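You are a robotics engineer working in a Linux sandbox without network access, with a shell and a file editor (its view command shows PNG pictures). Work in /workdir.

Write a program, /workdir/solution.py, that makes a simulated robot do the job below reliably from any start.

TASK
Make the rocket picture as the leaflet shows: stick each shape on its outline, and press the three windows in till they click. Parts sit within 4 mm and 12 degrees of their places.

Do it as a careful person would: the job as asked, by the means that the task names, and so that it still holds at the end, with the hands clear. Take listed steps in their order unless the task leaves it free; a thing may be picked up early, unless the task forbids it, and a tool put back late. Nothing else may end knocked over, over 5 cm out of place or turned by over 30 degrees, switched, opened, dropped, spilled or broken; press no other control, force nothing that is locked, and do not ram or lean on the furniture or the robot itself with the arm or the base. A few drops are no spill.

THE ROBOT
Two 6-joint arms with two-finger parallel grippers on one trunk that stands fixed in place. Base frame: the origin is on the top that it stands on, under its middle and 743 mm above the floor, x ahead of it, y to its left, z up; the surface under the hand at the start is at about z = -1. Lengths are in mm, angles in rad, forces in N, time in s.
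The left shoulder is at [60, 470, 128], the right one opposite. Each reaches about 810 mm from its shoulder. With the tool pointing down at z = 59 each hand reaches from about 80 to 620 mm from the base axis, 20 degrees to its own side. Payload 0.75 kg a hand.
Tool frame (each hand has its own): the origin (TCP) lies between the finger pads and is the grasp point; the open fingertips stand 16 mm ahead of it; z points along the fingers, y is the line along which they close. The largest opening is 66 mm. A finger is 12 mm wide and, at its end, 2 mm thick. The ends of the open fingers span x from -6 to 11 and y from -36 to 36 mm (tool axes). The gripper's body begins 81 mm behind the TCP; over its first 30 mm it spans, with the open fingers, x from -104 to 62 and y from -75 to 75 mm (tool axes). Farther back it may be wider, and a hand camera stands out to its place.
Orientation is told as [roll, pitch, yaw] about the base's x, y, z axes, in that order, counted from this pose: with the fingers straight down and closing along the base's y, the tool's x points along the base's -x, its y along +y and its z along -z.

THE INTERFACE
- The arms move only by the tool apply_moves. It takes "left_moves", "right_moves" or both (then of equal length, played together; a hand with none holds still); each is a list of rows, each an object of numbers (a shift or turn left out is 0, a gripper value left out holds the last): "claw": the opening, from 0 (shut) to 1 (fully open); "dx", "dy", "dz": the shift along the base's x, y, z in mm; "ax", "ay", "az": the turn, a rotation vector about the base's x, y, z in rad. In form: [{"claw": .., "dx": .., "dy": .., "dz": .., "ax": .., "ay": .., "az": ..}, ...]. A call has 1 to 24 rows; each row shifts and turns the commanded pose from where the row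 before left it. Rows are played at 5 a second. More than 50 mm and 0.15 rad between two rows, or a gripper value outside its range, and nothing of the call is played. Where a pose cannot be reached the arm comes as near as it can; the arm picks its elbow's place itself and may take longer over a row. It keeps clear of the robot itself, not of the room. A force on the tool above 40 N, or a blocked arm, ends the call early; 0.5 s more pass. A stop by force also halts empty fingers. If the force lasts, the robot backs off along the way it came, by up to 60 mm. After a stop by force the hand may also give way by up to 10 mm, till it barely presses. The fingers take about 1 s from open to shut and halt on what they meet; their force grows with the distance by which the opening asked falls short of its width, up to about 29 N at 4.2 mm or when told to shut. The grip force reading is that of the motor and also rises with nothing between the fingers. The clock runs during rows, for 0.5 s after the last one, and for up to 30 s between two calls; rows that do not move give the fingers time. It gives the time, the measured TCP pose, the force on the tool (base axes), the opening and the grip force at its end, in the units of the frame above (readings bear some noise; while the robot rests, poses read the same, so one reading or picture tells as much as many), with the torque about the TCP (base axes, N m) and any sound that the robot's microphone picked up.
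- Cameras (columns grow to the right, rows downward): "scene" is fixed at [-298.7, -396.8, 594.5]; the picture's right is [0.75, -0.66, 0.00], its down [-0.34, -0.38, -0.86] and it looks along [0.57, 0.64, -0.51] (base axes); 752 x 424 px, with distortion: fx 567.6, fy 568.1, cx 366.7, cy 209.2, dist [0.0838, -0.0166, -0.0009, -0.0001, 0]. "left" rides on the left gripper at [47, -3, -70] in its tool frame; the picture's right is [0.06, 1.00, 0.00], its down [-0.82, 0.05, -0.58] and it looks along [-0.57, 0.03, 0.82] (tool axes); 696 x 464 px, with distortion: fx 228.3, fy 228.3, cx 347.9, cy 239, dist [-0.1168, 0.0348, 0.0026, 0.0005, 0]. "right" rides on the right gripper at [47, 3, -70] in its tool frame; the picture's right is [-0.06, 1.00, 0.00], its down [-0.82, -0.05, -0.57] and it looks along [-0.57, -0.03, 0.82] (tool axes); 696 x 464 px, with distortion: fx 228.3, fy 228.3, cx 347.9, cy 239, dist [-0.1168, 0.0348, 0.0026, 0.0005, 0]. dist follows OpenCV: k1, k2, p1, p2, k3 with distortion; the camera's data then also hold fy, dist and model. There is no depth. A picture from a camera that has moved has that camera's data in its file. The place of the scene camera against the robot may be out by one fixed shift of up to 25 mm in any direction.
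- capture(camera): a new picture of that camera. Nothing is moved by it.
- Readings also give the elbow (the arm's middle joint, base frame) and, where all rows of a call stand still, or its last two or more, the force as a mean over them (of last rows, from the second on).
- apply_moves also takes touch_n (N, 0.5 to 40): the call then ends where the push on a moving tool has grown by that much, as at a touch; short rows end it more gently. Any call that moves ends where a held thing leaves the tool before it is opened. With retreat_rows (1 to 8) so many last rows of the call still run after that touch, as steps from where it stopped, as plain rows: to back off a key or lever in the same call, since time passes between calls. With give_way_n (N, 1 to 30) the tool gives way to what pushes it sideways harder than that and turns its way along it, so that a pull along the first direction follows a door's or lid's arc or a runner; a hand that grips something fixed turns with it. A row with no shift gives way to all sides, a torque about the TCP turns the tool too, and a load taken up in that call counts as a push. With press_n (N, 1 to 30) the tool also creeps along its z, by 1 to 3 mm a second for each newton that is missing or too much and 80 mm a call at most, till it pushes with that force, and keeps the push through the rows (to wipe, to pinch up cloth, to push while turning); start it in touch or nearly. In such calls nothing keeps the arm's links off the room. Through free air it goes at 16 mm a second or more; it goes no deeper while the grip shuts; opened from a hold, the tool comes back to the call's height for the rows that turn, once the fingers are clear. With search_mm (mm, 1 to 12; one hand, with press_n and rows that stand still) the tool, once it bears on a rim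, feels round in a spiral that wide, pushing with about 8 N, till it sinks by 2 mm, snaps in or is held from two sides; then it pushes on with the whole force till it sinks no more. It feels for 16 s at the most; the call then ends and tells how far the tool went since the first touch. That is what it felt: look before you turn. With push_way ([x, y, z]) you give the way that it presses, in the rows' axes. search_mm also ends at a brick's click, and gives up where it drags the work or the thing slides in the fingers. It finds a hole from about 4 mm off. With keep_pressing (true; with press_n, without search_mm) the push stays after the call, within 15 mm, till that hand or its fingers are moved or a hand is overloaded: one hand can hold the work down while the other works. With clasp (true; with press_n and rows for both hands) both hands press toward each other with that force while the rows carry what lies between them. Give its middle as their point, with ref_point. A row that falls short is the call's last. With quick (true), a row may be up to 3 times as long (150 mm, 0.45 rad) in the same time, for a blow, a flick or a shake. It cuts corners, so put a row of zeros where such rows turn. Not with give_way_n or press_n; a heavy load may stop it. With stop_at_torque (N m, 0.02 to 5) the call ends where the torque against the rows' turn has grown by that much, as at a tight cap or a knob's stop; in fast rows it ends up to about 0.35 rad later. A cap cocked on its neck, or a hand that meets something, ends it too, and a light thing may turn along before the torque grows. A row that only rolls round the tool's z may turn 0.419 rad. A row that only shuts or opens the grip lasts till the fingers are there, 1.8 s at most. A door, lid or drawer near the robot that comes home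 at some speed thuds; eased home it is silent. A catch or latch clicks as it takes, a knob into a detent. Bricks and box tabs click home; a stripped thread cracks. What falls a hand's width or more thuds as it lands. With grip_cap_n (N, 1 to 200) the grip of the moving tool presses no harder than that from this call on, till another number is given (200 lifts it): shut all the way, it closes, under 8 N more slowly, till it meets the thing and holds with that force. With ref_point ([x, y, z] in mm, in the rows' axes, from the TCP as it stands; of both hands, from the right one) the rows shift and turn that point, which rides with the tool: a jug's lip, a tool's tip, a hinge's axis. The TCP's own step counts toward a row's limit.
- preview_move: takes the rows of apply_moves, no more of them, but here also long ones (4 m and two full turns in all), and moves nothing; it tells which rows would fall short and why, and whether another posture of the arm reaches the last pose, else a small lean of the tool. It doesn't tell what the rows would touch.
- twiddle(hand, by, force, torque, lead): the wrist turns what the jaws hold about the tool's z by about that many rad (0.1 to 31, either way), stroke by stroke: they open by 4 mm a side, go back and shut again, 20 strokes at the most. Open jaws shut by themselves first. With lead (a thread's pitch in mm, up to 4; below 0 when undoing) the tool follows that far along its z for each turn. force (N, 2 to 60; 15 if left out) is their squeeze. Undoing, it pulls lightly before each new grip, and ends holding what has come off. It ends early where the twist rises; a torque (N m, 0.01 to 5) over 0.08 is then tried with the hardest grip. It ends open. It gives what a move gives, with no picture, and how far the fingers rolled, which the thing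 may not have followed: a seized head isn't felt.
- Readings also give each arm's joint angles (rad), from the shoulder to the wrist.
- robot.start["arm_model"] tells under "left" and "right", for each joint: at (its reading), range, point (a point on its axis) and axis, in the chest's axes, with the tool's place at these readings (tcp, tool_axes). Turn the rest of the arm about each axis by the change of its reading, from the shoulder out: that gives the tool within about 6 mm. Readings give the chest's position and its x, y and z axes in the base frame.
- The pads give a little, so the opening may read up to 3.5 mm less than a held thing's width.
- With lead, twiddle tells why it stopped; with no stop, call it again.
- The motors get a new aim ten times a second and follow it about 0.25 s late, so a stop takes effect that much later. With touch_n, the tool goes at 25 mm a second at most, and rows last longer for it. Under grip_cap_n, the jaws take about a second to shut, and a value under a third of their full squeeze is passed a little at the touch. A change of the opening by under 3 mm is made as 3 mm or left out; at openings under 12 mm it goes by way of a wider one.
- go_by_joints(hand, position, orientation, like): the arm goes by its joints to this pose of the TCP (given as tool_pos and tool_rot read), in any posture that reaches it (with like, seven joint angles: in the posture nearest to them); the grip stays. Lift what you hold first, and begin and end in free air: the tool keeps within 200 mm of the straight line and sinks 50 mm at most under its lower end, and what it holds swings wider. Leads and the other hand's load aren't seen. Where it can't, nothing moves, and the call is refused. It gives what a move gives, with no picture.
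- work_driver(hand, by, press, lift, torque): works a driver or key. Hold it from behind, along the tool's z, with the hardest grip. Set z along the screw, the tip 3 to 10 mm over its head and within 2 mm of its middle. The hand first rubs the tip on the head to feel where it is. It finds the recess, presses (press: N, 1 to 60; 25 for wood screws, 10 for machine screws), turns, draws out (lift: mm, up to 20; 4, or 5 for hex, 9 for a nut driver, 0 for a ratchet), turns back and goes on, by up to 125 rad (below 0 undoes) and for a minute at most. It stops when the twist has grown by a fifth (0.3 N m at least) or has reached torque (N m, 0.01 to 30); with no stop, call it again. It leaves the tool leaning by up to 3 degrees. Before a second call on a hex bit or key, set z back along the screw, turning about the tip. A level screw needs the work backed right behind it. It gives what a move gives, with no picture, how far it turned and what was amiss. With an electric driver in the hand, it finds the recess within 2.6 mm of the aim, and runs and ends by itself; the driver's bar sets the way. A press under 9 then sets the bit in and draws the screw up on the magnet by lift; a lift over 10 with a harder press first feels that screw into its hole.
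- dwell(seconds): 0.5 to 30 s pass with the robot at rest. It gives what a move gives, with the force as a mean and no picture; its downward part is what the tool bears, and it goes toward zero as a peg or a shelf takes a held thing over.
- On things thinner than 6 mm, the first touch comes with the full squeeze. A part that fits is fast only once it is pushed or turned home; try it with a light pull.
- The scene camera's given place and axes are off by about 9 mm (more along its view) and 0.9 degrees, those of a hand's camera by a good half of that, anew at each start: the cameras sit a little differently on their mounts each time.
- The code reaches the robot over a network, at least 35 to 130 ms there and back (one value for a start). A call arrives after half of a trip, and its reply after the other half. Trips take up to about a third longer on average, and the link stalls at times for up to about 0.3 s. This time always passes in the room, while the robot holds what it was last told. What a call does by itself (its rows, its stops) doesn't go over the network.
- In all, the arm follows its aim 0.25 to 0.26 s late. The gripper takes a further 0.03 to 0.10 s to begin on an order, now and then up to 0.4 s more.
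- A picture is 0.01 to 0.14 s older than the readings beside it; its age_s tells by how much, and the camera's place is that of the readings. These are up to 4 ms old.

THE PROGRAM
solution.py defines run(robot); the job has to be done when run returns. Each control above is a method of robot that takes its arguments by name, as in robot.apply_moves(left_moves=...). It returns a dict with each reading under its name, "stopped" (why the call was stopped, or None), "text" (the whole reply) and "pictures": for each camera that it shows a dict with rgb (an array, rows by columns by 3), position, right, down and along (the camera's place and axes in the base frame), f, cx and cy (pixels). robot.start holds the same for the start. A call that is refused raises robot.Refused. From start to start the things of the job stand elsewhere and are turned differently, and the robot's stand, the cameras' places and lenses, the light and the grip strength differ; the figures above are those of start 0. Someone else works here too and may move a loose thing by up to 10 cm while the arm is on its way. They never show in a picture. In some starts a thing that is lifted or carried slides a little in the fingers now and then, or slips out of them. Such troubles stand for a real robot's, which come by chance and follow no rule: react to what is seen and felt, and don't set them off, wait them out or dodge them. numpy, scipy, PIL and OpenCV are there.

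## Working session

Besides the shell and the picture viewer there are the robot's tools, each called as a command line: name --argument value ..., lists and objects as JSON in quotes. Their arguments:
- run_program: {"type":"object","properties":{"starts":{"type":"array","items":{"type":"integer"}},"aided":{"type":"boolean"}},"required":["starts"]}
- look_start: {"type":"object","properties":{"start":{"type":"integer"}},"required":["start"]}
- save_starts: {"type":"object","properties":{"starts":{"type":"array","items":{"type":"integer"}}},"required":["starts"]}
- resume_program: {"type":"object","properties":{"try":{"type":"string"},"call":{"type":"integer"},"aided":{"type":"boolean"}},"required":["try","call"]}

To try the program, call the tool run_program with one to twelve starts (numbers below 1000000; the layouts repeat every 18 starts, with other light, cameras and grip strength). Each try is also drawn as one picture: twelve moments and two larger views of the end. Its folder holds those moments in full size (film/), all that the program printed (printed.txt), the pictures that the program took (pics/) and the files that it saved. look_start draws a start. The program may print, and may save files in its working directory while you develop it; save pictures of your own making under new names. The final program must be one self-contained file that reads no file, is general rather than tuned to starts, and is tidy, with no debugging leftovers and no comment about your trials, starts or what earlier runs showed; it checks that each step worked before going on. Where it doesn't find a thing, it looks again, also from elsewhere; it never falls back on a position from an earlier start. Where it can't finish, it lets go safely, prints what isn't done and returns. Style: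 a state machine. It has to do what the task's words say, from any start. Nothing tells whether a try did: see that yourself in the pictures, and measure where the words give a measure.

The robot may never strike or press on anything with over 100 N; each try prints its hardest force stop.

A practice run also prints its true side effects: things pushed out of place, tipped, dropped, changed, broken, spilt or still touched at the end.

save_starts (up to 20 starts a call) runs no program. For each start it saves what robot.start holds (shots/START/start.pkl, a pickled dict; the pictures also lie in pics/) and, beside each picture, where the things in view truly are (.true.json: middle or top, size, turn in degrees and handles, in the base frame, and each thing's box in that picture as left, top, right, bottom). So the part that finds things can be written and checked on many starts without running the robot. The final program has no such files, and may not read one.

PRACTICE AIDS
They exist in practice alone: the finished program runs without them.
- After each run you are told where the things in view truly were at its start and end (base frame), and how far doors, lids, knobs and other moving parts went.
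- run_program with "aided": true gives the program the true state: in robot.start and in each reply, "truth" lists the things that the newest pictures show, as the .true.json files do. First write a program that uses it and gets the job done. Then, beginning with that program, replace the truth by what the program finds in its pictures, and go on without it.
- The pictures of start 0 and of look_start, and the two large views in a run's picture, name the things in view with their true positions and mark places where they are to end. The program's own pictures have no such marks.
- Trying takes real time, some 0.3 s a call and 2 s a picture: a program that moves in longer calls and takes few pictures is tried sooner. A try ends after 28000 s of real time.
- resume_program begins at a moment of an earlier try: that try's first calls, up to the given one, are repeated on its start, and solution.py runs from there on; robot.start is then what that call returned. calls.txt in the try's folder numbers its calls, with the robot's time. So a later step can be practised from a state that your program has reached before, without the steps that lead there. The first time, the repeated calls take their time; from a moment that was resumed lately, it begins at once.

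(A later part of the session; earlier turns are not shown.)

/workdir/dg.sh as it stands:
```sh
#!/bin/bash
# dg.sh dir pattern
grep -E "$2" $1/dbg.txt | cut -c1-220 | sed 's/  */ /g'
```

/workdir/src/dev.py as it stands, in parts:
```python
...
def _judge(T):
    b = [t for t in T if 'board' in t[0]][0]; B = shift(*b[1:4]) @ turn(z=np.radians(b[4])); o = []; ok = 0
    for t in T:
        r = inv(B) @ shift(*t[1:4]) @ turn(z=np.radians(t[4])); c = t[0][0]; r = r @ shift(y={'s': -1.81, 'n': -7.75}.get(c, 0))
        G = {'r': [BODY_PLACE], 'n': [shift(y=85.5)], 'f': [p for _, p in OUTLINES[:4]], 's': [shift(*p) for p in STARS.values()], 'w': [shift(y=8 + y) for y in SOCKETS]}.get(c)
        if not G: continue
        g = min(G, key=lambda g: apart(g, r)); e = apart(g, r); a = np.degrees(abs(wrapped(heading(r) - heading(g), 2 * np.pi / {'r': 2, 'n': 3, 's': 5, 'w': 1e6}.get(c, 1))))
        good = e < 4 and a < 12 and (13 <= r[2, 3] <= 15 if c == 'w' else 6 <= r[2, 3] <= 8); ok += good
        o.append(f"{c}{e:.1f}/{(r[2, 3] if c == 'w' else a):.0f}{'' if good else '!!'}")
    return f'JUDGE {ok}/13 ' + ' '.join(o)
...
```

run_program --starts '[25,26,27,28,29,30]' --aided true

```text
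start 25: the program ran to its end; ended at 880 s after 428 calls; force stops 0; side effects: none; picture: runs/019_start25/film.png
truly, at the start (base frame, mm): picture board middle [329.0, 65.0, -5.0], turned -83.0 degrees; rocket body middle [318.0, 277.0, -2.0], turned -74.0 degrees; nose cone middle [167.0, -144.0, -3.0], turned -26.0 degrees; flame shape middle [422.0, 304.0, -2.0], turned -169.0 degrees; flame shape middle [206.0, 205.0, -2.0], turned 141.0 degrees; flame shape middle [311.0, -170.0, -2.0], turned 102.0 degrees; flame shape middle [255.0, -106.0, -2.0], turned -144.0 degrees; star shape middle [387.0, -150.0, -2.0], turned 58.0 degrees; star shape middle [360.0, 366.0, -2.0], turned 60.0 degrees; star shape middle [418.0, -258.0, -3.0], turned -114.0 degrees; star shape middle [212.0, 344.0, -2.0], turned -76.0 degrees; window disc middle [142.0, 119.0, -2.0], turned 126.0 degrees; window disc middle [360.0, -88.0, 0.0], turned 25.0 degrees; window disc middle [77.0, 21.0, -2.0], turned -4.0 degrees; leaflet middle [605.0, 99.0, 124.0], turned -82.0 degrees; letter tile middle [286.0, -347.0, 19.0], turned -83.0 degrees
truly, at the end (base frame, mm): picture board middle [325.0, 67.0, -5.0], turned -81.0 degrees; rocket body middle [332.0, 69.0, 2.0], turned -82.0 degrees; nose cone middle [404.0, 85.0, 2.0], turned 39.0 degrees; flame shape middle [237.0, 95.0, 2.0], turned -108.0 degrees; flame shape middle [239.0, 69.0, 2.0], turned -90.0 degrees; flame shape middle [249.0, 14.0, 2.0], turned -55.0 degrees; flame shape middle [243.0, 40.0, 2.0], turned -73.0 degrees; star shape middle [410.0, 148.0, 2.0], turned 135.0 degrees; star shape middle [402.0, 12.0, 2.0], turned -9.0 degrees; star shape middle [327.0, 141.0, 2.0],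 turned -9.0 degrees; star shape middle [314.0, -5.0, 2.0], turned -81.0 degrees; window disc middle [295.0, 64.0, 10.0], turned 166.0 degrees; window disc middle [332.0, 69.0, 10.0], turned 32.0 degrees; window disc middle [370.0, 75.0, 10.0], turned -117.0 degrees; letter tile middle [293.0, -409.0, 19.0], turned -83.0 degrees; letter tile middle [301.0, -470.0, 19.0], turned -83.0 degrees
JUDGE 13/13 r1.2/1 n1.5/0 f1.2/0 f1.9/0 f1.2/1 f0.6/1 s0.2/0 s0.9/0 s1.4/0 s0.6/0 w1.7/15 w1.2/15 w0.9/15

start 26: the program ran to its end; ended at 467 s after 245 calls; force stops 0; side effects: none; picture: runs/019_start26/film.png
truly, at the start (base frame, mm): picture board middle [301.0, 129.0, -6.0], turned -86.0 degrees; rocket body middle [257.0, 271.0, -3.0], turned -84.0 degrees; nose cone middle [366.0, -73.0, -3.0], turned -91.0 degrees; flame shape middle [303.0, 371.0, -3.0], turned -114.0 degrees; flame shape middle [228.0, 473.0, -4.0], turned 174.0 degrees; flame shape middle [49.0, 156.0, -4.0], turned -84.0 degrees; flame shape middle [263.0, -92.0, -3.0], turned 55.0 degrees; star shape middle [270.0, -226.0, -4.0], turned 101.0 degrees; star shape middle [190.0, 354.0, -3.0], turned 92.0 degrees; star shape middle [143.0, -68.0, -4.0], turned -139.0 degrees; star shape middle [369.0, 301.0, -3.0], turned -68.0 degrees; window disc middle [234.0, -147.0, -1.0], turned 175.0 degrees; window disc middle [360.0, -141.0, -1.0], turned -60.0 degrees; window disc middle [123.0, 273.0, -3.0], turned -109.0 degrees; leaflet middle [573.0, 148.0, 123.0], turned -83.0 degrees; letter tile middle [321.0, -274.0, 18.0], turned -86.0 degrees
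truly, at the end (base frame, mm): picture board middle [301.0, 129.0, -6.0], turned -86.0 degrees; rocket body middle [257.0, 271.0, -3.0], turned -84.0 degrees; nose cone middle [366.0, -73.0, -3.0], turned -91.0 degrees; flame shape middle [217.0, 137.0, 1.0], turned -95.0 degrees; flame shape middle [228.0, 473.0, -4.0], turned 174.0 degrees; flame shape middle [215.0, 110.0, 1.0], turned -77.0 degrees; flame shape middle [216.0, 163.0, 1.0], turned -113.0 degrees; star shape middle [270.0, -226.0, -4.0], turned 101.0 degrees; star shape middle [190.0, 354.0, -3.0], turned 92.0 degrees; star shape middle [143.0, -68.0, -4.0], turned -139.0 degrees; star shape middle [369.0, 301.0, -3.0], turned -68.0 degrees; window disc middle [234.0, -147.0, -1.0], turned 175.0 degrees; window disc middle [360.0, -141.0, -1.0], turned -60.0 degrees; window disc middle [123.0, 273.0, -3.0], turned -109.0 degrees; letter tile middle [331.0, -398.0, 18.0], turned -86.0 degrees; letter tile middle [246.0, -404.0, 18.0], turned -86.0 degrees
Stopped in PICK: the hand is held up
Stopped in PICK: the hand is held up
Stopped in PICK: the hand is held up
Stopped in PICK: the hand is held up
Stopped in PICK: the hand is held up
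Stopped in PICK: the hand is held up
Stopped in PICK: the hand is held up
Stopped in PICK: the hand is held up
Stopped in PICK: the hand is held up
Stopped in PICK: the hand is held up
Stopped in PICK: the hand is held up
Stopped in PICK: the hand is held up
Not done: flame, body, window, window, window, nose, pink star, green star, blue star, gold star
JUDGE 3/13 r150.7/2!! n209.7/5!! f1.5/0 f309.8/73!! f2.5/0 f0.5/0 s283.3/29!! s193.3/34!! s187.2/19!! s100.3/18!! w276.4/5!! w273.5/5!! w208.0/3!!

start 27: the program ran to its end; ended at 761 s after 378 calls; force stops 0; side effects: none; picture: runs/019_start27/film.png
truly, at the start (base frame, mm): picture board middle [343.0, 115.0, -1.0], turned -96.0 degrees; rocket body middle [363.0, 277.0, 2.0], turned -106.0 degrees; nose cone middle [473.0, -221.0, 2.0], turned -96.0 degrees; flame shape middle [136.0, 102.0, 0.0], turned -116.0 degrees; flame shape middle [98.0, 301.0, 0.0], turned -24.0 degrees; flame shape middle [54.0, -93.0, 0.0], turned 100.0 degrees; flame shape middle [413.0, -68.0, 2.0], turned -180.0 degrees; star shape middle [400.0, -136.0, 2.0], turned 48.0 degrees; star shape middle [421.0, 394.0, 2.0], turned 13.0 degrees; star shape middle [283.0, -91.0, 2.0], turned -86.0 degrees; star shape middle [286.0, 413.0, 2.0], turned 97.0 degrees; window disc middle [124.0, 4.0, 2.0], turned -92.0 degrees; window disc middle [368.0, -78.0, 3.0], turned 94.0 degrees; window disc middle [111.0, -186.0, 2.0], turned -72.0 degrees; letter tile middle [294.0, -285.0, 22.0], turned -96.0 degrees; letter tile middle [209.0, -276.0, 22.0], turned -96.0 degrees
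truly, at the end (base frame, mm): picture board middle [342.0, 118.0, -1.0], turned -96.0 degrees; rocket body middle [349.0, 118.0, 6.0], turned -96.0 degrees; nose cone middle [435.0, 108.0, 6.0], turned -96.0 degrees; flame shape middle [259.0, 140.0, 6.0], turned -105.0 degrees; flame shape middle [257.0, 113.0, 6.0], turned -87.0 degrees; flame shape middle [257.0, 84.0, 6.0], turned -69.0 degrees; flame shape middle [264.0, 166.0, 6.0], turned -123.0 degrees; star shape middle [443.0, 175.0, 6.0], turned 120.0 degrees; star shape middle [401.0, 46.0, 6.0], turned -25.0 degrees; star shape middle [363.0, 188.0, 6.0], turned -96.0 degrees; star shape middle [311.0, 52.0, 6.0], turned 48.0 degrees; window disc middle [311.0, 122.0, 13.0], turned -159.0 degrees; window disc middle [349.0, 118.0, 13.0], turned 117.0 degrees; window disc middle [387.0, 114.0, 13.0], turned -35.0 degrees; letter tile middle [282.0, -408.0, 22.0], turned -96.0 degrees; letter tile middle [369.0, -386.0, 22.0], turned -96.0 degrees
JUDGE 13/13 r1.3/0 n0.4/0 f0.4/0 f0.7/0 f2.7/0 f0.8/0 s2.1/0 s0.9/1 s1.8/0 s1.5/0 w1.4/14 w1.3/14 w1.1/14

start 28: the program ran to its end; ended at 764 s after 385 calls; force stops 0; side effects: none; picture: runs/019_start28/film.png
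truly, at the start (base frame, mm): picture board middle [222.0, 104.0, 2.0], turned 87.0 degrees; rocket body middle [258.0, 414.0, 3.0], turned -100.0 degrees; nose cone middle [406.0, 6.0, 5.0], turned -71.0 degrees; flame shape middle [370.0, 346.0, 5.0], turned 114.0 degrees; flame shape middle [464.0, 296.0, 5.0], turned -41.0 degrees; flame shape middle [216.0, -53.0, 5.0], turned -46.0 degrees; flame shape middle [446.0, -111.0, 5.0], turned 55.0 degrees; star shape middle [311.0, -70.0, 5.0], turned 122.0 degrees; star shape middle [234.0, 271.0, 5.0], turned -21.0 degrees; star shape middle [81.0, -78.0, 3.0], turned -116.0 degrees; star shape middle [393.0, 279.0, 5.0], turned 155.0 degrees; window disc middle [368.0, -163.0, 6.0], turned 148.0 degrees; window disc middle [412.0, -175.0, 6.0], turned 176.0 degrees; window disc middle [405.0, 151.0, 6.0], turned -87.0 degrees; leaflet middle [600.0, 9.0, 131.0], turned -91.0 degrees; letter tile middle [308.0, -366.0, 25.0], turned -91.0 degrees
truly, at the end (base frame, mm): picture board middle [222.0, 106.0, 2.0], turned 87.0 degrees; rocket body middle [215.0, 105.0, 9.0], turned -93.0 degrees; nose cone middle [138.0, 116.0, 9.0], turned -33.0 degrees; flame shape middle [305.0, 89.0, 9.0], turned 78.0 degrees; flame shape middle [301.0, 63.0, 9.0], turned 60.0 degrees; flame shape middle [307.0, 116.0, 9.0], turned 96.0 degrees; flame shape middle [306.0, 142.0, 9.0], turned 114.0 degrees; star shape middle [118.0, 44.0, 9.0], turned 87.0 degrees; star shape middle [162.0, 179.0, 9.0], turned -57.0 degrees; star shape middle [205.0, 35.0, 9.0], turned 159.0 degrees; star shape middle [249.0, 172.0, 9.0], turned 160.0 degrees; window disc middle [177.0, 107.0, 16.0], turned -154.0 degrees; window disc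 middle [215.0, 105.0, 16.0], turned -115.0 degrees; window disc middle [253.0, 103.0, 16.0], turned -90.0 degrees; letter tile middle [307.0, -428.0, 25.0], turned -91.0 degrees; letter tile middle [306.0, -490.0, 25.0], turned -91.0 degrees
Stopped in CARRY: stopped in row 4 (right hand): the held thing left the tool; the commanded pose is now the measured one
JUDGE 13/13 r1.7/0 n3.0/0 f1.3/0 f1.8/0 f0.9/0 f0.2/0 s1.0/0 s1.1/0 s0.7/0 s0.9/1 w1.7/14 w1.7/14 w1.8/14

start 29: the program ran to its end; ended at 766 s after 371 calls; force stops 0; side effects: none; picture: runs/019_start29/film.png
truly, at the start (base frame, mm): picture board middle [329.0, 39.0, -2.0], turned -91.0 degrees; rocket body middle [344.0, 272.0, 1.0], turned -178.0 degrees; nose cone middle [368.0, -196.0, 1.0], turned -169.0 degrees; flame shape middle [237.0, 306.0, 1.0], turned -54.0 degrees; flame shape middle [447.0, 267.0, 1.0], turned -22.0 degrees; flame shape middle [115.0, -97.0, 0.0], turned -12.0 degrees; flame shape middle [141.0, 28.0, 0.0], turned -36.0 degrees; star shape middle [417.0, -110.0, 1.0], turned 118.0 degrees; star shape middle [25.0, 116.0, 0.0], turned 147.0 degrees; star shape middle [135.0, -172.0, 0.0], turned -124.0 degrees; star shape middle [276.0, 208.0, 1.0], turned -73.0 degrees; window disc middle [117.0, -31.0, 1.0], turned 131.0 degrees; window disc middle [122.0, 107.0, 1.0], turned 106.0 degrees; window disc middle [270.0, -104.0, 3.0], turned -119.0 degrees; leaflet middle [597.0, -2.0, 127.0], turned -91.0 degrees; letter tile middle [311.0, -364.0, 22.0], turned -91.0 degrees
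truly, at the end (base frame, mm): picture board middle [323.0, 41.0, -2.0], turned -91.0 degrees; rocket body middle [331.0, 41.0, 5.0], turned -91.0 degrees; nose cone middle [419.0, 39.0, 5.0], turned -91.0 degrees; flame shape middle [239.0, 56.0, 5.0], turned -99.0 degrees; flame shape middle [239.0, 2.0, 5.0], turned -64.0 degrees; flame shape middle [242.0, 83.0, 5.0], turned -118.0 degrees; flame shape middle [238.0, 30.0, 5.0], turned -82.0 degrees; star shape middle [423.0, 106.0, 5.0], turned -162.0 degrees; star shape middle [388.0, -30.0, 5.0], turned -163.0 degrees; star shape middle [337.0, 112.0, 5.0], turned -91.0 degrees; star shape middle [298.0, -27.0, 5.0], turned -19.0 degrees; window disc middle [331.0, 41.0, 13.0], turned 130.0 degrees; window disc middle [293.0, 42.0, 13.0], turned 110.0 degrees; window disc middle [369.0, 40.0, 13.0], turned -121.0 degrees; letter tile middle [309.0, -426.0, 22.0], turned -91.0 degrees; letter tile middle [308.0, -488.0, 22.0], turned -91.0 degrees
JUDGE 10/13 r0.1/0 n2.8/0 f0.4/1 f1.2/0 f0.5/0 f1.1/0 s0.5/1 s0.4/0 s1.6/0 s0.4/0 w0.1/15!! w0.5/15!! w0.2/15!!

start 30: the program ran to its end; ended at 880 s after 426 calls; force stops 0; side effects: none; picture: runs/019_start30/film.png
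truly, at the start (base frame, mm): picture board middle [357.0, 52.0, -3.0], turned -89.0 degrees; rocket body middle [302.0, 278.0, 0.0], turned -29.0 degrees; nose cone middle [366.0, -201.0, 0.0], turned 53.0 degrees; flame shape middle [118.0, -74.0, -2.0], turned 132.0 degrees; flame shape middle [409.0, 308.0, 0.0], turned -123.0 degrees; flame shape middle [158.0, -256.0, -2.0], turned -109.0 degrees; flame shape middle [144.0, 91.0, -2.0], turned 157.0 degrees; star shape middle [254.0, -103.0, 0.0], turned 75.0 degrees; star shape middle [76.0, 77.0, -2.0], turned 131.0 degrees; star shape middle [230.0, -291.0, -1.0], turned -25.0 degrees; star shape middle [159.0, 321.0, -2.0], turned 173.0 degrees; window disc middle [121.0, -136.0, 0.0], turned 92.0 degrees; window disc middle [292.0, -208.0, 1.0], turned 42.0 degrees; window disc middle [450.0, -94.0, 1.0], turned 47.0 degrees; leaflet middle [618.0, 66.0, 126.0], turned -90.0 degrees; letter tile middle [248.0, -368.0, 20.0], turned -91.0 degrees
truly, at the end (base frame, mm): picture board middle [353.0, 50.0, -3.0], turned -89.0 degrees; rocket body middle [360.0, 49.0, 4.0], turned 91.0 degrees; nose cone middle [435.0, 44.0, 4.0], turned 151.0 degrees; flame shape middle [271.0, 7.0, 4.0], turned -62.0 degrees; flame shape middle [267.0, 61.0, 4.0], turned -97.0 degrees; flame shape middle [268.0, 36.0, 4.0], turned -81.0 degrees; flame shape middle [268.0, 88.0, 4.0], turned -115.0 degrees; star shape middle [444.0, 121.0, 4.0], turned 128.0 degrees; star shape middle [422.0, -17.0, 4.0], turned -88.0 degrees; star shape middle [361.0, 120.0, 4.0], turned 56.0 degrees; star shape middle [329.0, -22.0, 4.0], turned -162.0 degrees; window disc middle [322.0, 48.0, 11.0], turned 64.0 degrees; window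 disc middle [360.0, 49.0, 11.0], turned 44.0 degrees; window disc middle [398.0, 50.0, 11.0], turned 152.0 degrees; letter tile middle [332.0, -432.0, 20.0], turned -91.0 degrees; letter tile middle [333.0, -370.0, 20.0], turned -91.0 degrees
JUDGE 12/13 r1.5/0 n0.8/0 f1.4/0 f1.5/1 f1.2/1 f2.3/1 s5.0/1!! s0.2/1 s1.8/1 s1.8/1 w1.8/14 w1.5/14 w1.3/14
```

```bash
cd /workdir; sed -i 's/13 <= r\[2, 3\] <= 15/13 <= r[2, 3] <= 15.1/' src/dev.py; ./dg.sh runs/019_start26 '.' | grep -m1 -B14 '!!' ; ./dg.sh runs/019_start30 '.' | awk '/INSPECT gold star$/{f=1} f' | grep -vE 'travel|seen|lower|line'| head -60; for s in 25 27 28 29 30; do echo $s; ./dg.sh runs/019_start$s 'mount|LOOK|SEARCH|FIND|PUT|LAY|!!|real' | tr '\n' ';'; done
```

```text
[99] INSPECT flame
[101] travel [-2.62 -1.21 -0.92 -0.25 0.46 0.02]
[102] seen flame [-0.14 1.31 -1.04 0.06 -0.14 0.27] 0.68
[103] travel [-1.84 0.25 -1.81 -0.08 0.18 -0.02]
[104] seen flame [-0.21 -0.56 -0.5 -0.02 0. -0.38] 0.9
[104] seen blue star [-2.38 -3.44 -2.16 -0.18 0.21 0.03] 0.65
[104] crossing [0.15 0.49 1.97] 0.15 0.4
[104] PICK flame
[105] >> {'left hand out of reach, approached as far as the arm can': "row 5 (row 5: the arm would meet the robot's body; short by 4.0 mm and 0.0 rad)"}
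[105] descend [ -2.34 -0.65 -24.47]
[106] descend [ 1.68 0.16 -22.15]
[107] descend [ -0.06 0.52 -20.98]
[108] descend [ -0.24 -0.04 -19.19]
[109] descend [ 0.08 -0.74 -16.99]
[109] !! stopped the hand is held up
[402] INSPECT gold star
[407] crossing [-0.32 1.69 3.84] 0.3 0.8
[407] PICK gold star
[408] descend [ 0.04 -2.42 0.2 ]
[409] descend [-0.64 -0.77 0.04]
[410] grip 30.8 20.3 0.2
[411] CARRY gold star
[413] held [ 0.42 -0.32 -0.47 0.05 0.17 -2.32] 45 1.0 30.8
[413] board [-0.24 1.54 0.83 -0.01 0.05 0.23] 40 0.87
[413] STICK gold star
[414] descend [-0.75 0.19 -0.7 ]
[417] landed [-1.85 0.69 -2.82]
[420] CHECK gold star
[422] board [ 0.17 -0.63 -0.32 -0.01 0.01 0.06] 41 0.93
[422] placed [-2.59 1.18 -0.03] 0.2 67 0.97 0.0
[422] TICK_OFF gold star
[422] CHOOSE gold star
[422] REVIEW None
[424] board [-0.91 -0.77 0.5 -0.05 0.01 -0.19] 147 0.97
[424] placed [-2.23 1.45 -0.01] 1.1 48 1.0 0.0
[424] placed [ 0.24 -0.7 0. ] 0.4 41 0.82 0.0
[424] placed [ 0.41 -0.31 -0. ] 0.4 50 1.0 0.0
[424] placed [-0.99 0.12 0. ] 0.7 42 0.84 0.0
[424] placed [-0.02 3.06 0.01] 0.4 45 0.7 0.0
[424] placed [-0.24 -1.47 0.01] 0.5 39 0.74 0.0
[424] placed [ 0.06 -2.59 0.01] 1.4 42 0.79 0.0
[424] placed [-2.29 -0.25 0.86] 2.1 53 1.0 0.23
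[424] placed [ 0.18 -0.77 0.01] 1.1 49 0.92 0.0
[424] WITHDRAW flame
[425] real 727 cpu 39
25
[9] mount 1.0;[23] mount 1.0;[427] real 751 cpu 39;27
[9] mount 0.99;[23] mount 1.0;[258] LAY_DOWN nose;[377] real 646 cpu 43;28
[9] mount 1.0;[23] mount 1.0;[351] !! stopped stopped in row 4 (right hand): the held thing left the tool; the commanded pose is now the measured one;[353] LOOK_ROUND gold star;[384] real 632 cpu 34;29
[9] mount 0.98;[23] mount 0.99;[370] real 645 cpu 34;30
[9] mount 0.99;[23] mount 1.0;[274] LAY_DOWN nose;[425] real 727 cpu 39;
```

```bash
cd /workdir && cat build.sh && wc -l src/*.py && cat src/1_geometry.py src/2_kit.py
```

```text
#!/bin/bash
cd /workdir
if [ "$1" = final ]; then cat src/[1-9]*.py > solution.py; else cat src/[1-9]*.py "$@" src/dev.py > solution.py; fi
cat src/[1-9]*.py > tmp/lib.py
python3 -m py_compile solution.py
  121 src/1_geometry.py
   58 src/2_kit.py
  404 src/3_vision.py
  205 src/4_arm.py
  134 src/5_scene.py
  172 src/6_plan.py
  461 src/7_job.py
   53 src/dev.py
   69 src/kin0.py
 1677 total
"""Builds the rocket picture: flames, body, windows, nose and stars, in the leaflet's order.

Lengths are in mm, angles in rad and forces in N. Poses are 4 x 4 matrices. The frame of a part has its
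origin on the part's underside; the board's frame has its origin in the middle of the printed face.
"""
from contextlib import suppress
from dataclasses import dataclass, replace
from enum import Enum, auto

import cv2
import numpy as np
from scipy.optimize import least_squares
from scipy.spatial.transform import Rotation

inv = np.linalg.inv
norm = np.linalg.norm


# ---------------------------------------------------------------------------------------------- geometry

def shift(x=0.0, y=0.0, z=0.0):
    pose = np.eye(4)
    pose[:3, 3] = x, y, z
    return pose


def turn(x=0.0, y=0.0, z=0.0):
    """The pose that turns by this rotation vector."""
    pose = np.eye(4)
    pose[:3, :3] = cv2.Rodrigues(np.array([x, y, z], float))[0]
    return pose


def pose_of(vector):
    return shift(*vector[:3]) @ turn(*vector[3:])


def vector_of(pose):
    return np.r_[pose[:3, 3], Rotation.from_matrix(pose[:3, :3]).as_rotvec()]


def step_between(start, end):
    """Shift and rotation vector, in base axes, that lead from one pose to another."""
    return np.r_[end[:3, 3] - start[:3, 3], Rotation.from_matrix(end[:3, :3] @ start[:3, :3].T).as_rotvec()]


def stepped(pose, step):
    moved = turn(*step[3:]) @ pose
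    moved[:3, 3] = pose[:3, 3] + step[:3]
    return moved


def carry(pose, points):
    return points @ pose[:3, :3].T + pose[:3, 3]


def heading(pose):
    return np.arctan2(pose[1, 0] - pose[0, 1], pose[0, 0] + pose[1, 1])


def levelled(pose):
    return shift(*pose[:3, 3]) @ turn(z=heading(pose))


def slant(pose):
    return np.arccos(np.clip(pose[2, 2], -1, 1))


def wrapped(angle, period=2 * np.pi):
    return (angle + period / 2) % period - period / 2


def lifted(points, z=0.0):
    return np.column_stack([points, np.full(len(points), float(z))])


def apart(first, second):
    """Level distance between two poses."""
    return norm(first[:2, 3] - second[:2, 3])


def crossing(rays):
    """The point nearest to the rays, each given by two points, and by how much it misses them."""
    across = [np.eye(3) - np.outer(end - start, end - start) / norm(end - start) ** 2 for start, end in rays]
    point = np.linalg.solve(sum(across), sum(matrix @ start for matrix, (start, _) in zip(across, rays)))
    return point, norm(across[0] @ (point - rays[0][0]))


def polygon_distance(polygon, points):
    """Distance of each point from the polygon, below zero inside it."""
    edge = np.roll(polygon, -1, 0) - polygon
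    rel = points[:, None, :2] - polygon
    along = np.clip((rel * edge).sum(2) / (edge * edge).sum(1), 0, 1)
    distance = norm(rel - along[..., None] * edge, axis=2).min(1)
    spans = (rel[..., 1] < 0) != (rel[..., 1] < edge[:, 1])
    beside = (edge[:, 0] * rel[..., 1] - edge[:, 1] * rel[..., 0]) * edge[:, 1] > 0
    return np.where((spans & beside).sum(1) % 2, -distance, distance)


def along_polygon(polygon, spacing, margin=0.0):
    """Points along the polygon's sides, that far from its corners, and the sides' directions there."""
    points, directions = [], []
    for start, end in zip(polygon, np.roll(polygon, -1, 0)):
        length = norm(end - start)
        used = max(length - 2 * margin, 0)
        count = max(1, round(used / spacing))
        for k in range(count):
            points.append((start + end) / 2 + (end - start) / length * used * ((k + 0.5) / count - 0.5))
            directions.append((end - start) / length)
    return np.array(points), np.array(directions)


def ring(radii, count):
    angles = np.pi / 2 + 2 * np.pi * np.arange(count) / count
    return np.resize(radii, count)[:, None] * np.column_stack([np.cos(angles), np.sin(angles)])


def rectangle(width, length):
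    return np.array([[-1, -1], [1, -1], [1, 1], [-1, 1]]) * [width / 2, length / 2]


# ----------------------------------------------------------------------------------------------- the kit

@dataclass(eq=False)
class Kind:
    """A sort of part: a prism that is gripped along its x axis."""
    name: str
    outline: np.ndarray
    symmetry: int
    hues: tuple = None
    height: float = 10.0
    grip_points: tuple = ((0, 0, 3),)
    grip_width: float = 0.0
    bevel: float = -0.08

    @property
    def radius(self):
        return norm(self.outline, axis=1).max()

    @property
    def twins(self):
        """The turns that leave the part as it is."""
        return [turn(z=2 * np.pi * k / self.symmetry) for k in range(self.symmetry)]

    @property
    def tint(self):
        """Weights of red, green and blue that tell the part from what it lies on."""
        if self.hues is None:
            return np.array([1.3, -1.6, 1.3])
        return 0.8 * np.cos(np.radians(np.mean(self.hues) - np.array([0, 120, 240])))


def star_kind(colour, hues):
    return Kind(f"{colour} star", ring([19, 9.6], 10) @ [[0, -1], [1, 0]], 5, hues,
                grip_points=((3.2, 0, 3),), grip_width=31.7)


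FLAME = Kind("flame", np.array([[-6.5, 26], [-6.5, -4.8], [0, -27.3], [6.5, -4.8], [6.5, 26]]), 1, (-5, 25),
             grip_points=((0, 2, 3), (0, 10, 4)), grip_width=13)
BODY = Kind("body", rectangle(54, 120), 2, (47, 75), grip_points=((0, 0, 3), (0, 20, 3), (0, -20, 3)), grip_width=54)
WINDOW = Kind("window", ring([12], 24), 12, height=13, grip_points=((0, 0, 6),), grip_width=24, bevel=0.12)
NOSE = Kind("nose", ring([31], 3), 3, (-5, 25), grip_points=((0, -13.5, 4),), grip_width=53.7)
STARS = {star_kind("pink", (310, 357)): (70, -24), star_kind("green", (95, 170)): (-70, 12),
         star_kind("blue", (190, 221)): (68, 66), star_kind("gold", (33, 56)): (-68, 98)}
KINDS = [FLAME, BODY, WINDOW, NOSE, *STARS]

BOARD = rectangle(200, 270)
BOARD_THICKNESS = 4.0
MAT_THICKNESS = 1.6
SLAB = Kind("board", BOARD, 2, height=BOARD_THICKNESS)
BODY_PLACE = shift(y=8)
OUTLINES = ([(FLAME, shift(x, -59) @ turn(z=np.radians(angle)) @ shift(y=-26))
             for x, angle in ((-9.5, -9), (9.5, 9), (-28.5, -27), (28.5, 27))]
            + [(BODY, BODY_PLACE), (NOSE, shift(y=85.5))]
            + [(kind, shift(*place) @ turn(z=np.pi / 2)) for kind, place in STARS.items()])
SOCKETS = (-38.0, 0.0, 38.0)
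SOCKET_DEPTH = 3.0
```

```bash
cd /workdir && cat src/4_arm.py
```

```text
# -------------------------------------------------------------------------------------------------- arms

DOWN = np.diag([-1.0, 1.0, -1.0, 1.0])
FULL_OPENING = 66.0
TOOL_IN_WRIST = np.array([[0.0, 0, 1], [0, 1, 0], [-1, 0, 0]])
ROW_KEYS = ("dx", "dy", "dz", "ax", "ay", "az")
ROWS_PER_CALL = 24
FINGERTIPS = shift(3.3, 0, 16)
JOINT_RANGES = np.array([[-3.05, -3.19, 0.0, -3.05, 0.2, -3.05], [3.05, -0.155, 2.91, 3.05, 2.199, 3.05]])
JOINT_STIFFNESS = np.array([240, 240, 270, 70, 70, 30]) * 1000.0
FINE_JOINTS = [1, 3, 4, 5]


class Blocked(Exception):
    """A move ended early or fell short."""


def fingertips(tool):
    return (tool @ FINGERTIPS)[:3, 3]


class Arm:
    """One arm: its kinematics, its calibration, and moves that allow for sag and friction."""

    def __init__(self, robot, side):
        self.robot, self.side = robot, side
        self.sign = 1 if side == "left" else -1
        model = robot.start["arm_model"][side]
        points = np.array(model["point"])
        self.shoulder = points[1] + [0, 0, robot.start["chest position"][2]]
        self.upper, self.fore = norm(points[3] - points[1]), norm(points[5] - points[3])
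        self.hand = norm(model["tcp"] - points[5])
        self.reply = robot.start
        self.aim = self.reading()
        self.drawn_mount = inv(self.reading()) @ camera_pose(robot.start["pictures"][side])
        self.mount = self.drawn_mount
        self.zero, self.load = np.zeros(6), np.zeros(6)
        self.sounds, self.picture = [], None
        self.gains = np.ones(3, np.float32)
        self.home = shift(330, 430 * self.sign, 170) @ DOWN

    def chain(self, joints):
        """The tool's pose, a point on each joint's axis, and the axes."""
        frame, point, points, axes = np.eye(3), self.shoulder, [], []
        for angle, axis, length in zip(joints, (2, 1, 1, 0, 1, 0), (0, self.upper, self.fore, 0, 0, self.hand)):
            points.append(point)
            axes.append(frame[:, axis])
            frame = frame @ cv2.Rodrigues(np.eye(3)[axis] * angle)[0]
            point = point + length * frame[:, 0]
        pose = shift(*point)
        pose[:3, :3] = frame @ TOOL_IN_WRIST
        return pose, np.array(points), np.array(axes)

    def forward(self, joints):
        return self.chain(joints)[0]

    def jacobian(self, joints):
        """How the fingertips shift and turn with each joint."""
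        pose, points, axes = self.chain(joints)
        return np.vstack([np.cross(axes, fingertips(pose) - points).T, axes.T])

    def inverse(self, pose):
        """Joint angles with the elbow up; for a pose out of reach the arm is stretched toward it."""
        wrist = pose[:3, 3] - self.hand * pose[:3, 2] - self.shoulder
        cosine = np.clip((wrist @ wrist - self.upper ** 2 - self.fore ** 2) / (2 * self.upper * self.fore), -1, 1)
        waist, elbow = np.arctan2(wrist[1], wrist[0]), np.arccos(cosine)
        shoulder = (-np.arctan2(wrist[2], norm(wrist[:2]))
                    - np.arctan2(self.fore * np.sin(elbow), self.upper + self.fore * cosine))
        rest = (turn(z=waist) @ turn(y=shoulder + elbow))[:3, :3].T @ pose[:3, :3] @ TOOL_IN_WRIST.T
        return np.array([waist, shoulder, elbow, np.arctan2(rest[1, 0], -rest[2, 0]),
                         np.arccos(np.clip(rest[0, 0], -1, 1)), np.arctan2(rest[0, 1], rest[0, 2])])

    def read(self, name):
        return np.array(self.reply[f"{self.side}_{name}"])

    def reading(self):
        pose = shift(*self.read("tool_pos"))
        pose[:3, :3] = Rotation.from_euler("xyz", self.read("tool_rot")).as_matrix()
        return pose @ DOWN

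    def joints(self):
        return self.inverse(self.reading()) + self.zero

    def pose(self):
        return self.forward(self.joints())

    def lag(self, joints, way):
        """How far the motors' aim has to lead joints that move this way (-1 to 1 each)."""
        reach = self.upper * np.cos(joints[1]) + self.fore * np.cos(joints[1] + joints[2]) - 200
        sag = np.array([0, -5.5 - 0.058 * reach, -8.5, 0, -1, 0])
        friction = np.array([5.3, 6.5 + 0.025 * reach, 5.5, 1.5, 2.5, 4])
        return (sag + friction * way) / 1000

    def aim_for(self, joints, way):
        return self.forward(joints - self.zero + self.lag(joints, way))

    def play(self, aims, opening=None, **options):
        """Commands these poses, one a row, or in more rows where the step is too long for one."""
        rows = []
        for start, end in zip([self.aim] + aims, aims):
            step = step_between(start, end)
            count = int(max(norm(step[:3]) / 48, norm(step[3:]) / 0.145)) + 1
            rows += [dict(zip(ROW_KEYS, map(float, step / count))) for _ in range(count)]
        if opening is not None:
            rows[0]["claw"] = float(np.clip(opening / FULL_OPENING, 0, 1))
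        for first in range(0, len(rows), ROWS_PER_CALL):
            self.reply = self.robot.apply_moves(**{f"{self.side}_moves": rows[first:first + ROWS_PER_CALL]}, **options)
            self.sounds.append(str(self.reply.get("heard", "")))
            if self.reply["stopped"]:
                self.aim = self.reading()
                raise Blocked(self.reply["stopped"])
        self.aim = aims[-1]

    def follow(self, goals, speed=35.0, opening=None):
        """Goes through the joint angles at up to that many mm a row, and eases into the last."""
        aims, start = [], self.joints()
        for goal in goals:
            change = goal - start
            rates = [self.jacobian(start + change * share) @ change for share in (0, 0.5, 1)]
            count = int(max(max(norm(rate[:3]) / speed, norm(rate[3:]) / 0.12) for rate in rates)) + 1
            shares = list(np.arange(1, count + 1) / count)
            if goal is goals[-1]:
                shares[-1:] = 1 - 0.4 / count, 1 - 0.12 / count, 1, 1
            aims += [self.aim_for(start + change * share, np.tanh(change / 0.003)) for share in shares]
            start = goal
        self.load = np.zeros(6)
        self.play(aims + [self.aim_for(start, 0)], opening)

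    def descend(self, goal, tolerance, opening=None):
        """Comes straight down to a pose, and again with a corrected aim while the fingertips are farther off."""
        aim = goal
        for attempt in range(5):
            self.follow([self.inverse(shift(z=11) @ aim), self.inverse(aim)], 5, opening)
            error = fingertips(goal) - fingertips(self.pose())
            dbg("  descend", error)
            if norm(error) < tolerance + 0.5 * attempt:
                return
            if error[2] < -4 and self.read("wrist_force")[2] > 10:
                break
            aim = shift(*np.clip(0.5 * error, -1.5, 1.5)) @ aim
        raise Blocked("the hand is held up")

    def rise(self, height):
        self.follow([self.inverse(shift(z=height * share) @ self.pose()) for share in (0.05, 0.15, 0.3, 0.6, 1)], 20)

    def line_up(self, goal, tolerance):
        """Sets the wrist so that lowering the shoulder alone brings the fingertips to the goal.

        The joints stick in small moves, so each correction is made from a little way back.
        """
        trim = np.zeros(6)
        for attempt in range(7):
            joints, change = self.joints(), np.zeros(6)
            error = np.r_[fingertips(goal) - fingertips(self.pose()), step_between(self.pose(), goal)[5]]
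            change[FINE_JOINTS] = np.linalg.solve(self.jacobian(joints)[np.ix_([0, 1, 2, 5], FINE_JOINTS)], error)
            change[1] = 0
            dbg("  line", (self.jacobian(joints) @ change)[:2])
            if norm((self.jacobian(joints) @ change)[:2]) < tolerance + 0.04 * attempt:
                return
            trim += 0.4 * change * (attempt > 0)
            way = np.tanh(change / 0.001)
            self.play([self.aim_for(joints + change + trim - 0.01 * way * back, way * lead)
                       for back, lead in ((1, -1), (1, -1), (0.6, 1), (0.3, 1), (0.1, 1), (0, 1), (0, 1), (0, 0))])

    def lower(self, distance, force):
        """Lowers the shoulder, and bears straight down on what the tool meets. Tells how far it sank."""
        joints, height = self.joints(), fingertips(self.pose())[2]
        levers = -self.jacobian(joints)[2]
        start = self.inverse(self.aim)
        end = start - self.load
        end[1] = (joints - self.zero + self.lag(joints, np.sign(force)))[1] + distance / levers[1]
        self.load = force * levers / JOINT_STIFFNESS
        self.play([self.forward(start + (end + self.load - start) * share) for share in (0.3, 0.5, 0.7, 0.85, 1, 1, 1)])
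        dbg("  lower", round(distance, 1), force, self.read("mean force"), fingertips(self.pose()) - fingertips(self.forward(joints)))
        return height - fingertips(self.pose())[2]

    def touch_down(self, goal):
        """Lowers the tool until it rests lightly on something at about the goal's height."""
        self.lower(fingertips(self.pose())[2] - fingertips(goal)[2], 2)
        for _ in range(4):
            if self.lower(0, 4) < 0.8:
                break

    def bearing(self):
        """The force with which the tool presses down, after a move that ended at rest."""
        return self.read("mean force")[2]

    def set_fingers(self, opening, **options):
        self.play([self.aim] * 6, opening, **options)

    def holds(self, kind):
        return abs(self.read("opening") - kind.grip_width + 1) < 5 and self.read("finger_force") > 4

    def anchor(self):
        """Commands the pose that is read, so that the commanded pose is known. Needs free air."""
        pose = self.reading()
        try:
            self.reply = self.robot.go_by_joints(hand=self.side, position=self.read("tool_pos").tolist(),
                                                 orientation=self.read("tool_rot").tolist())
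        except self.robot.Refused:
            dbg("  anchor refused")
            return
        self.aim = pose
```

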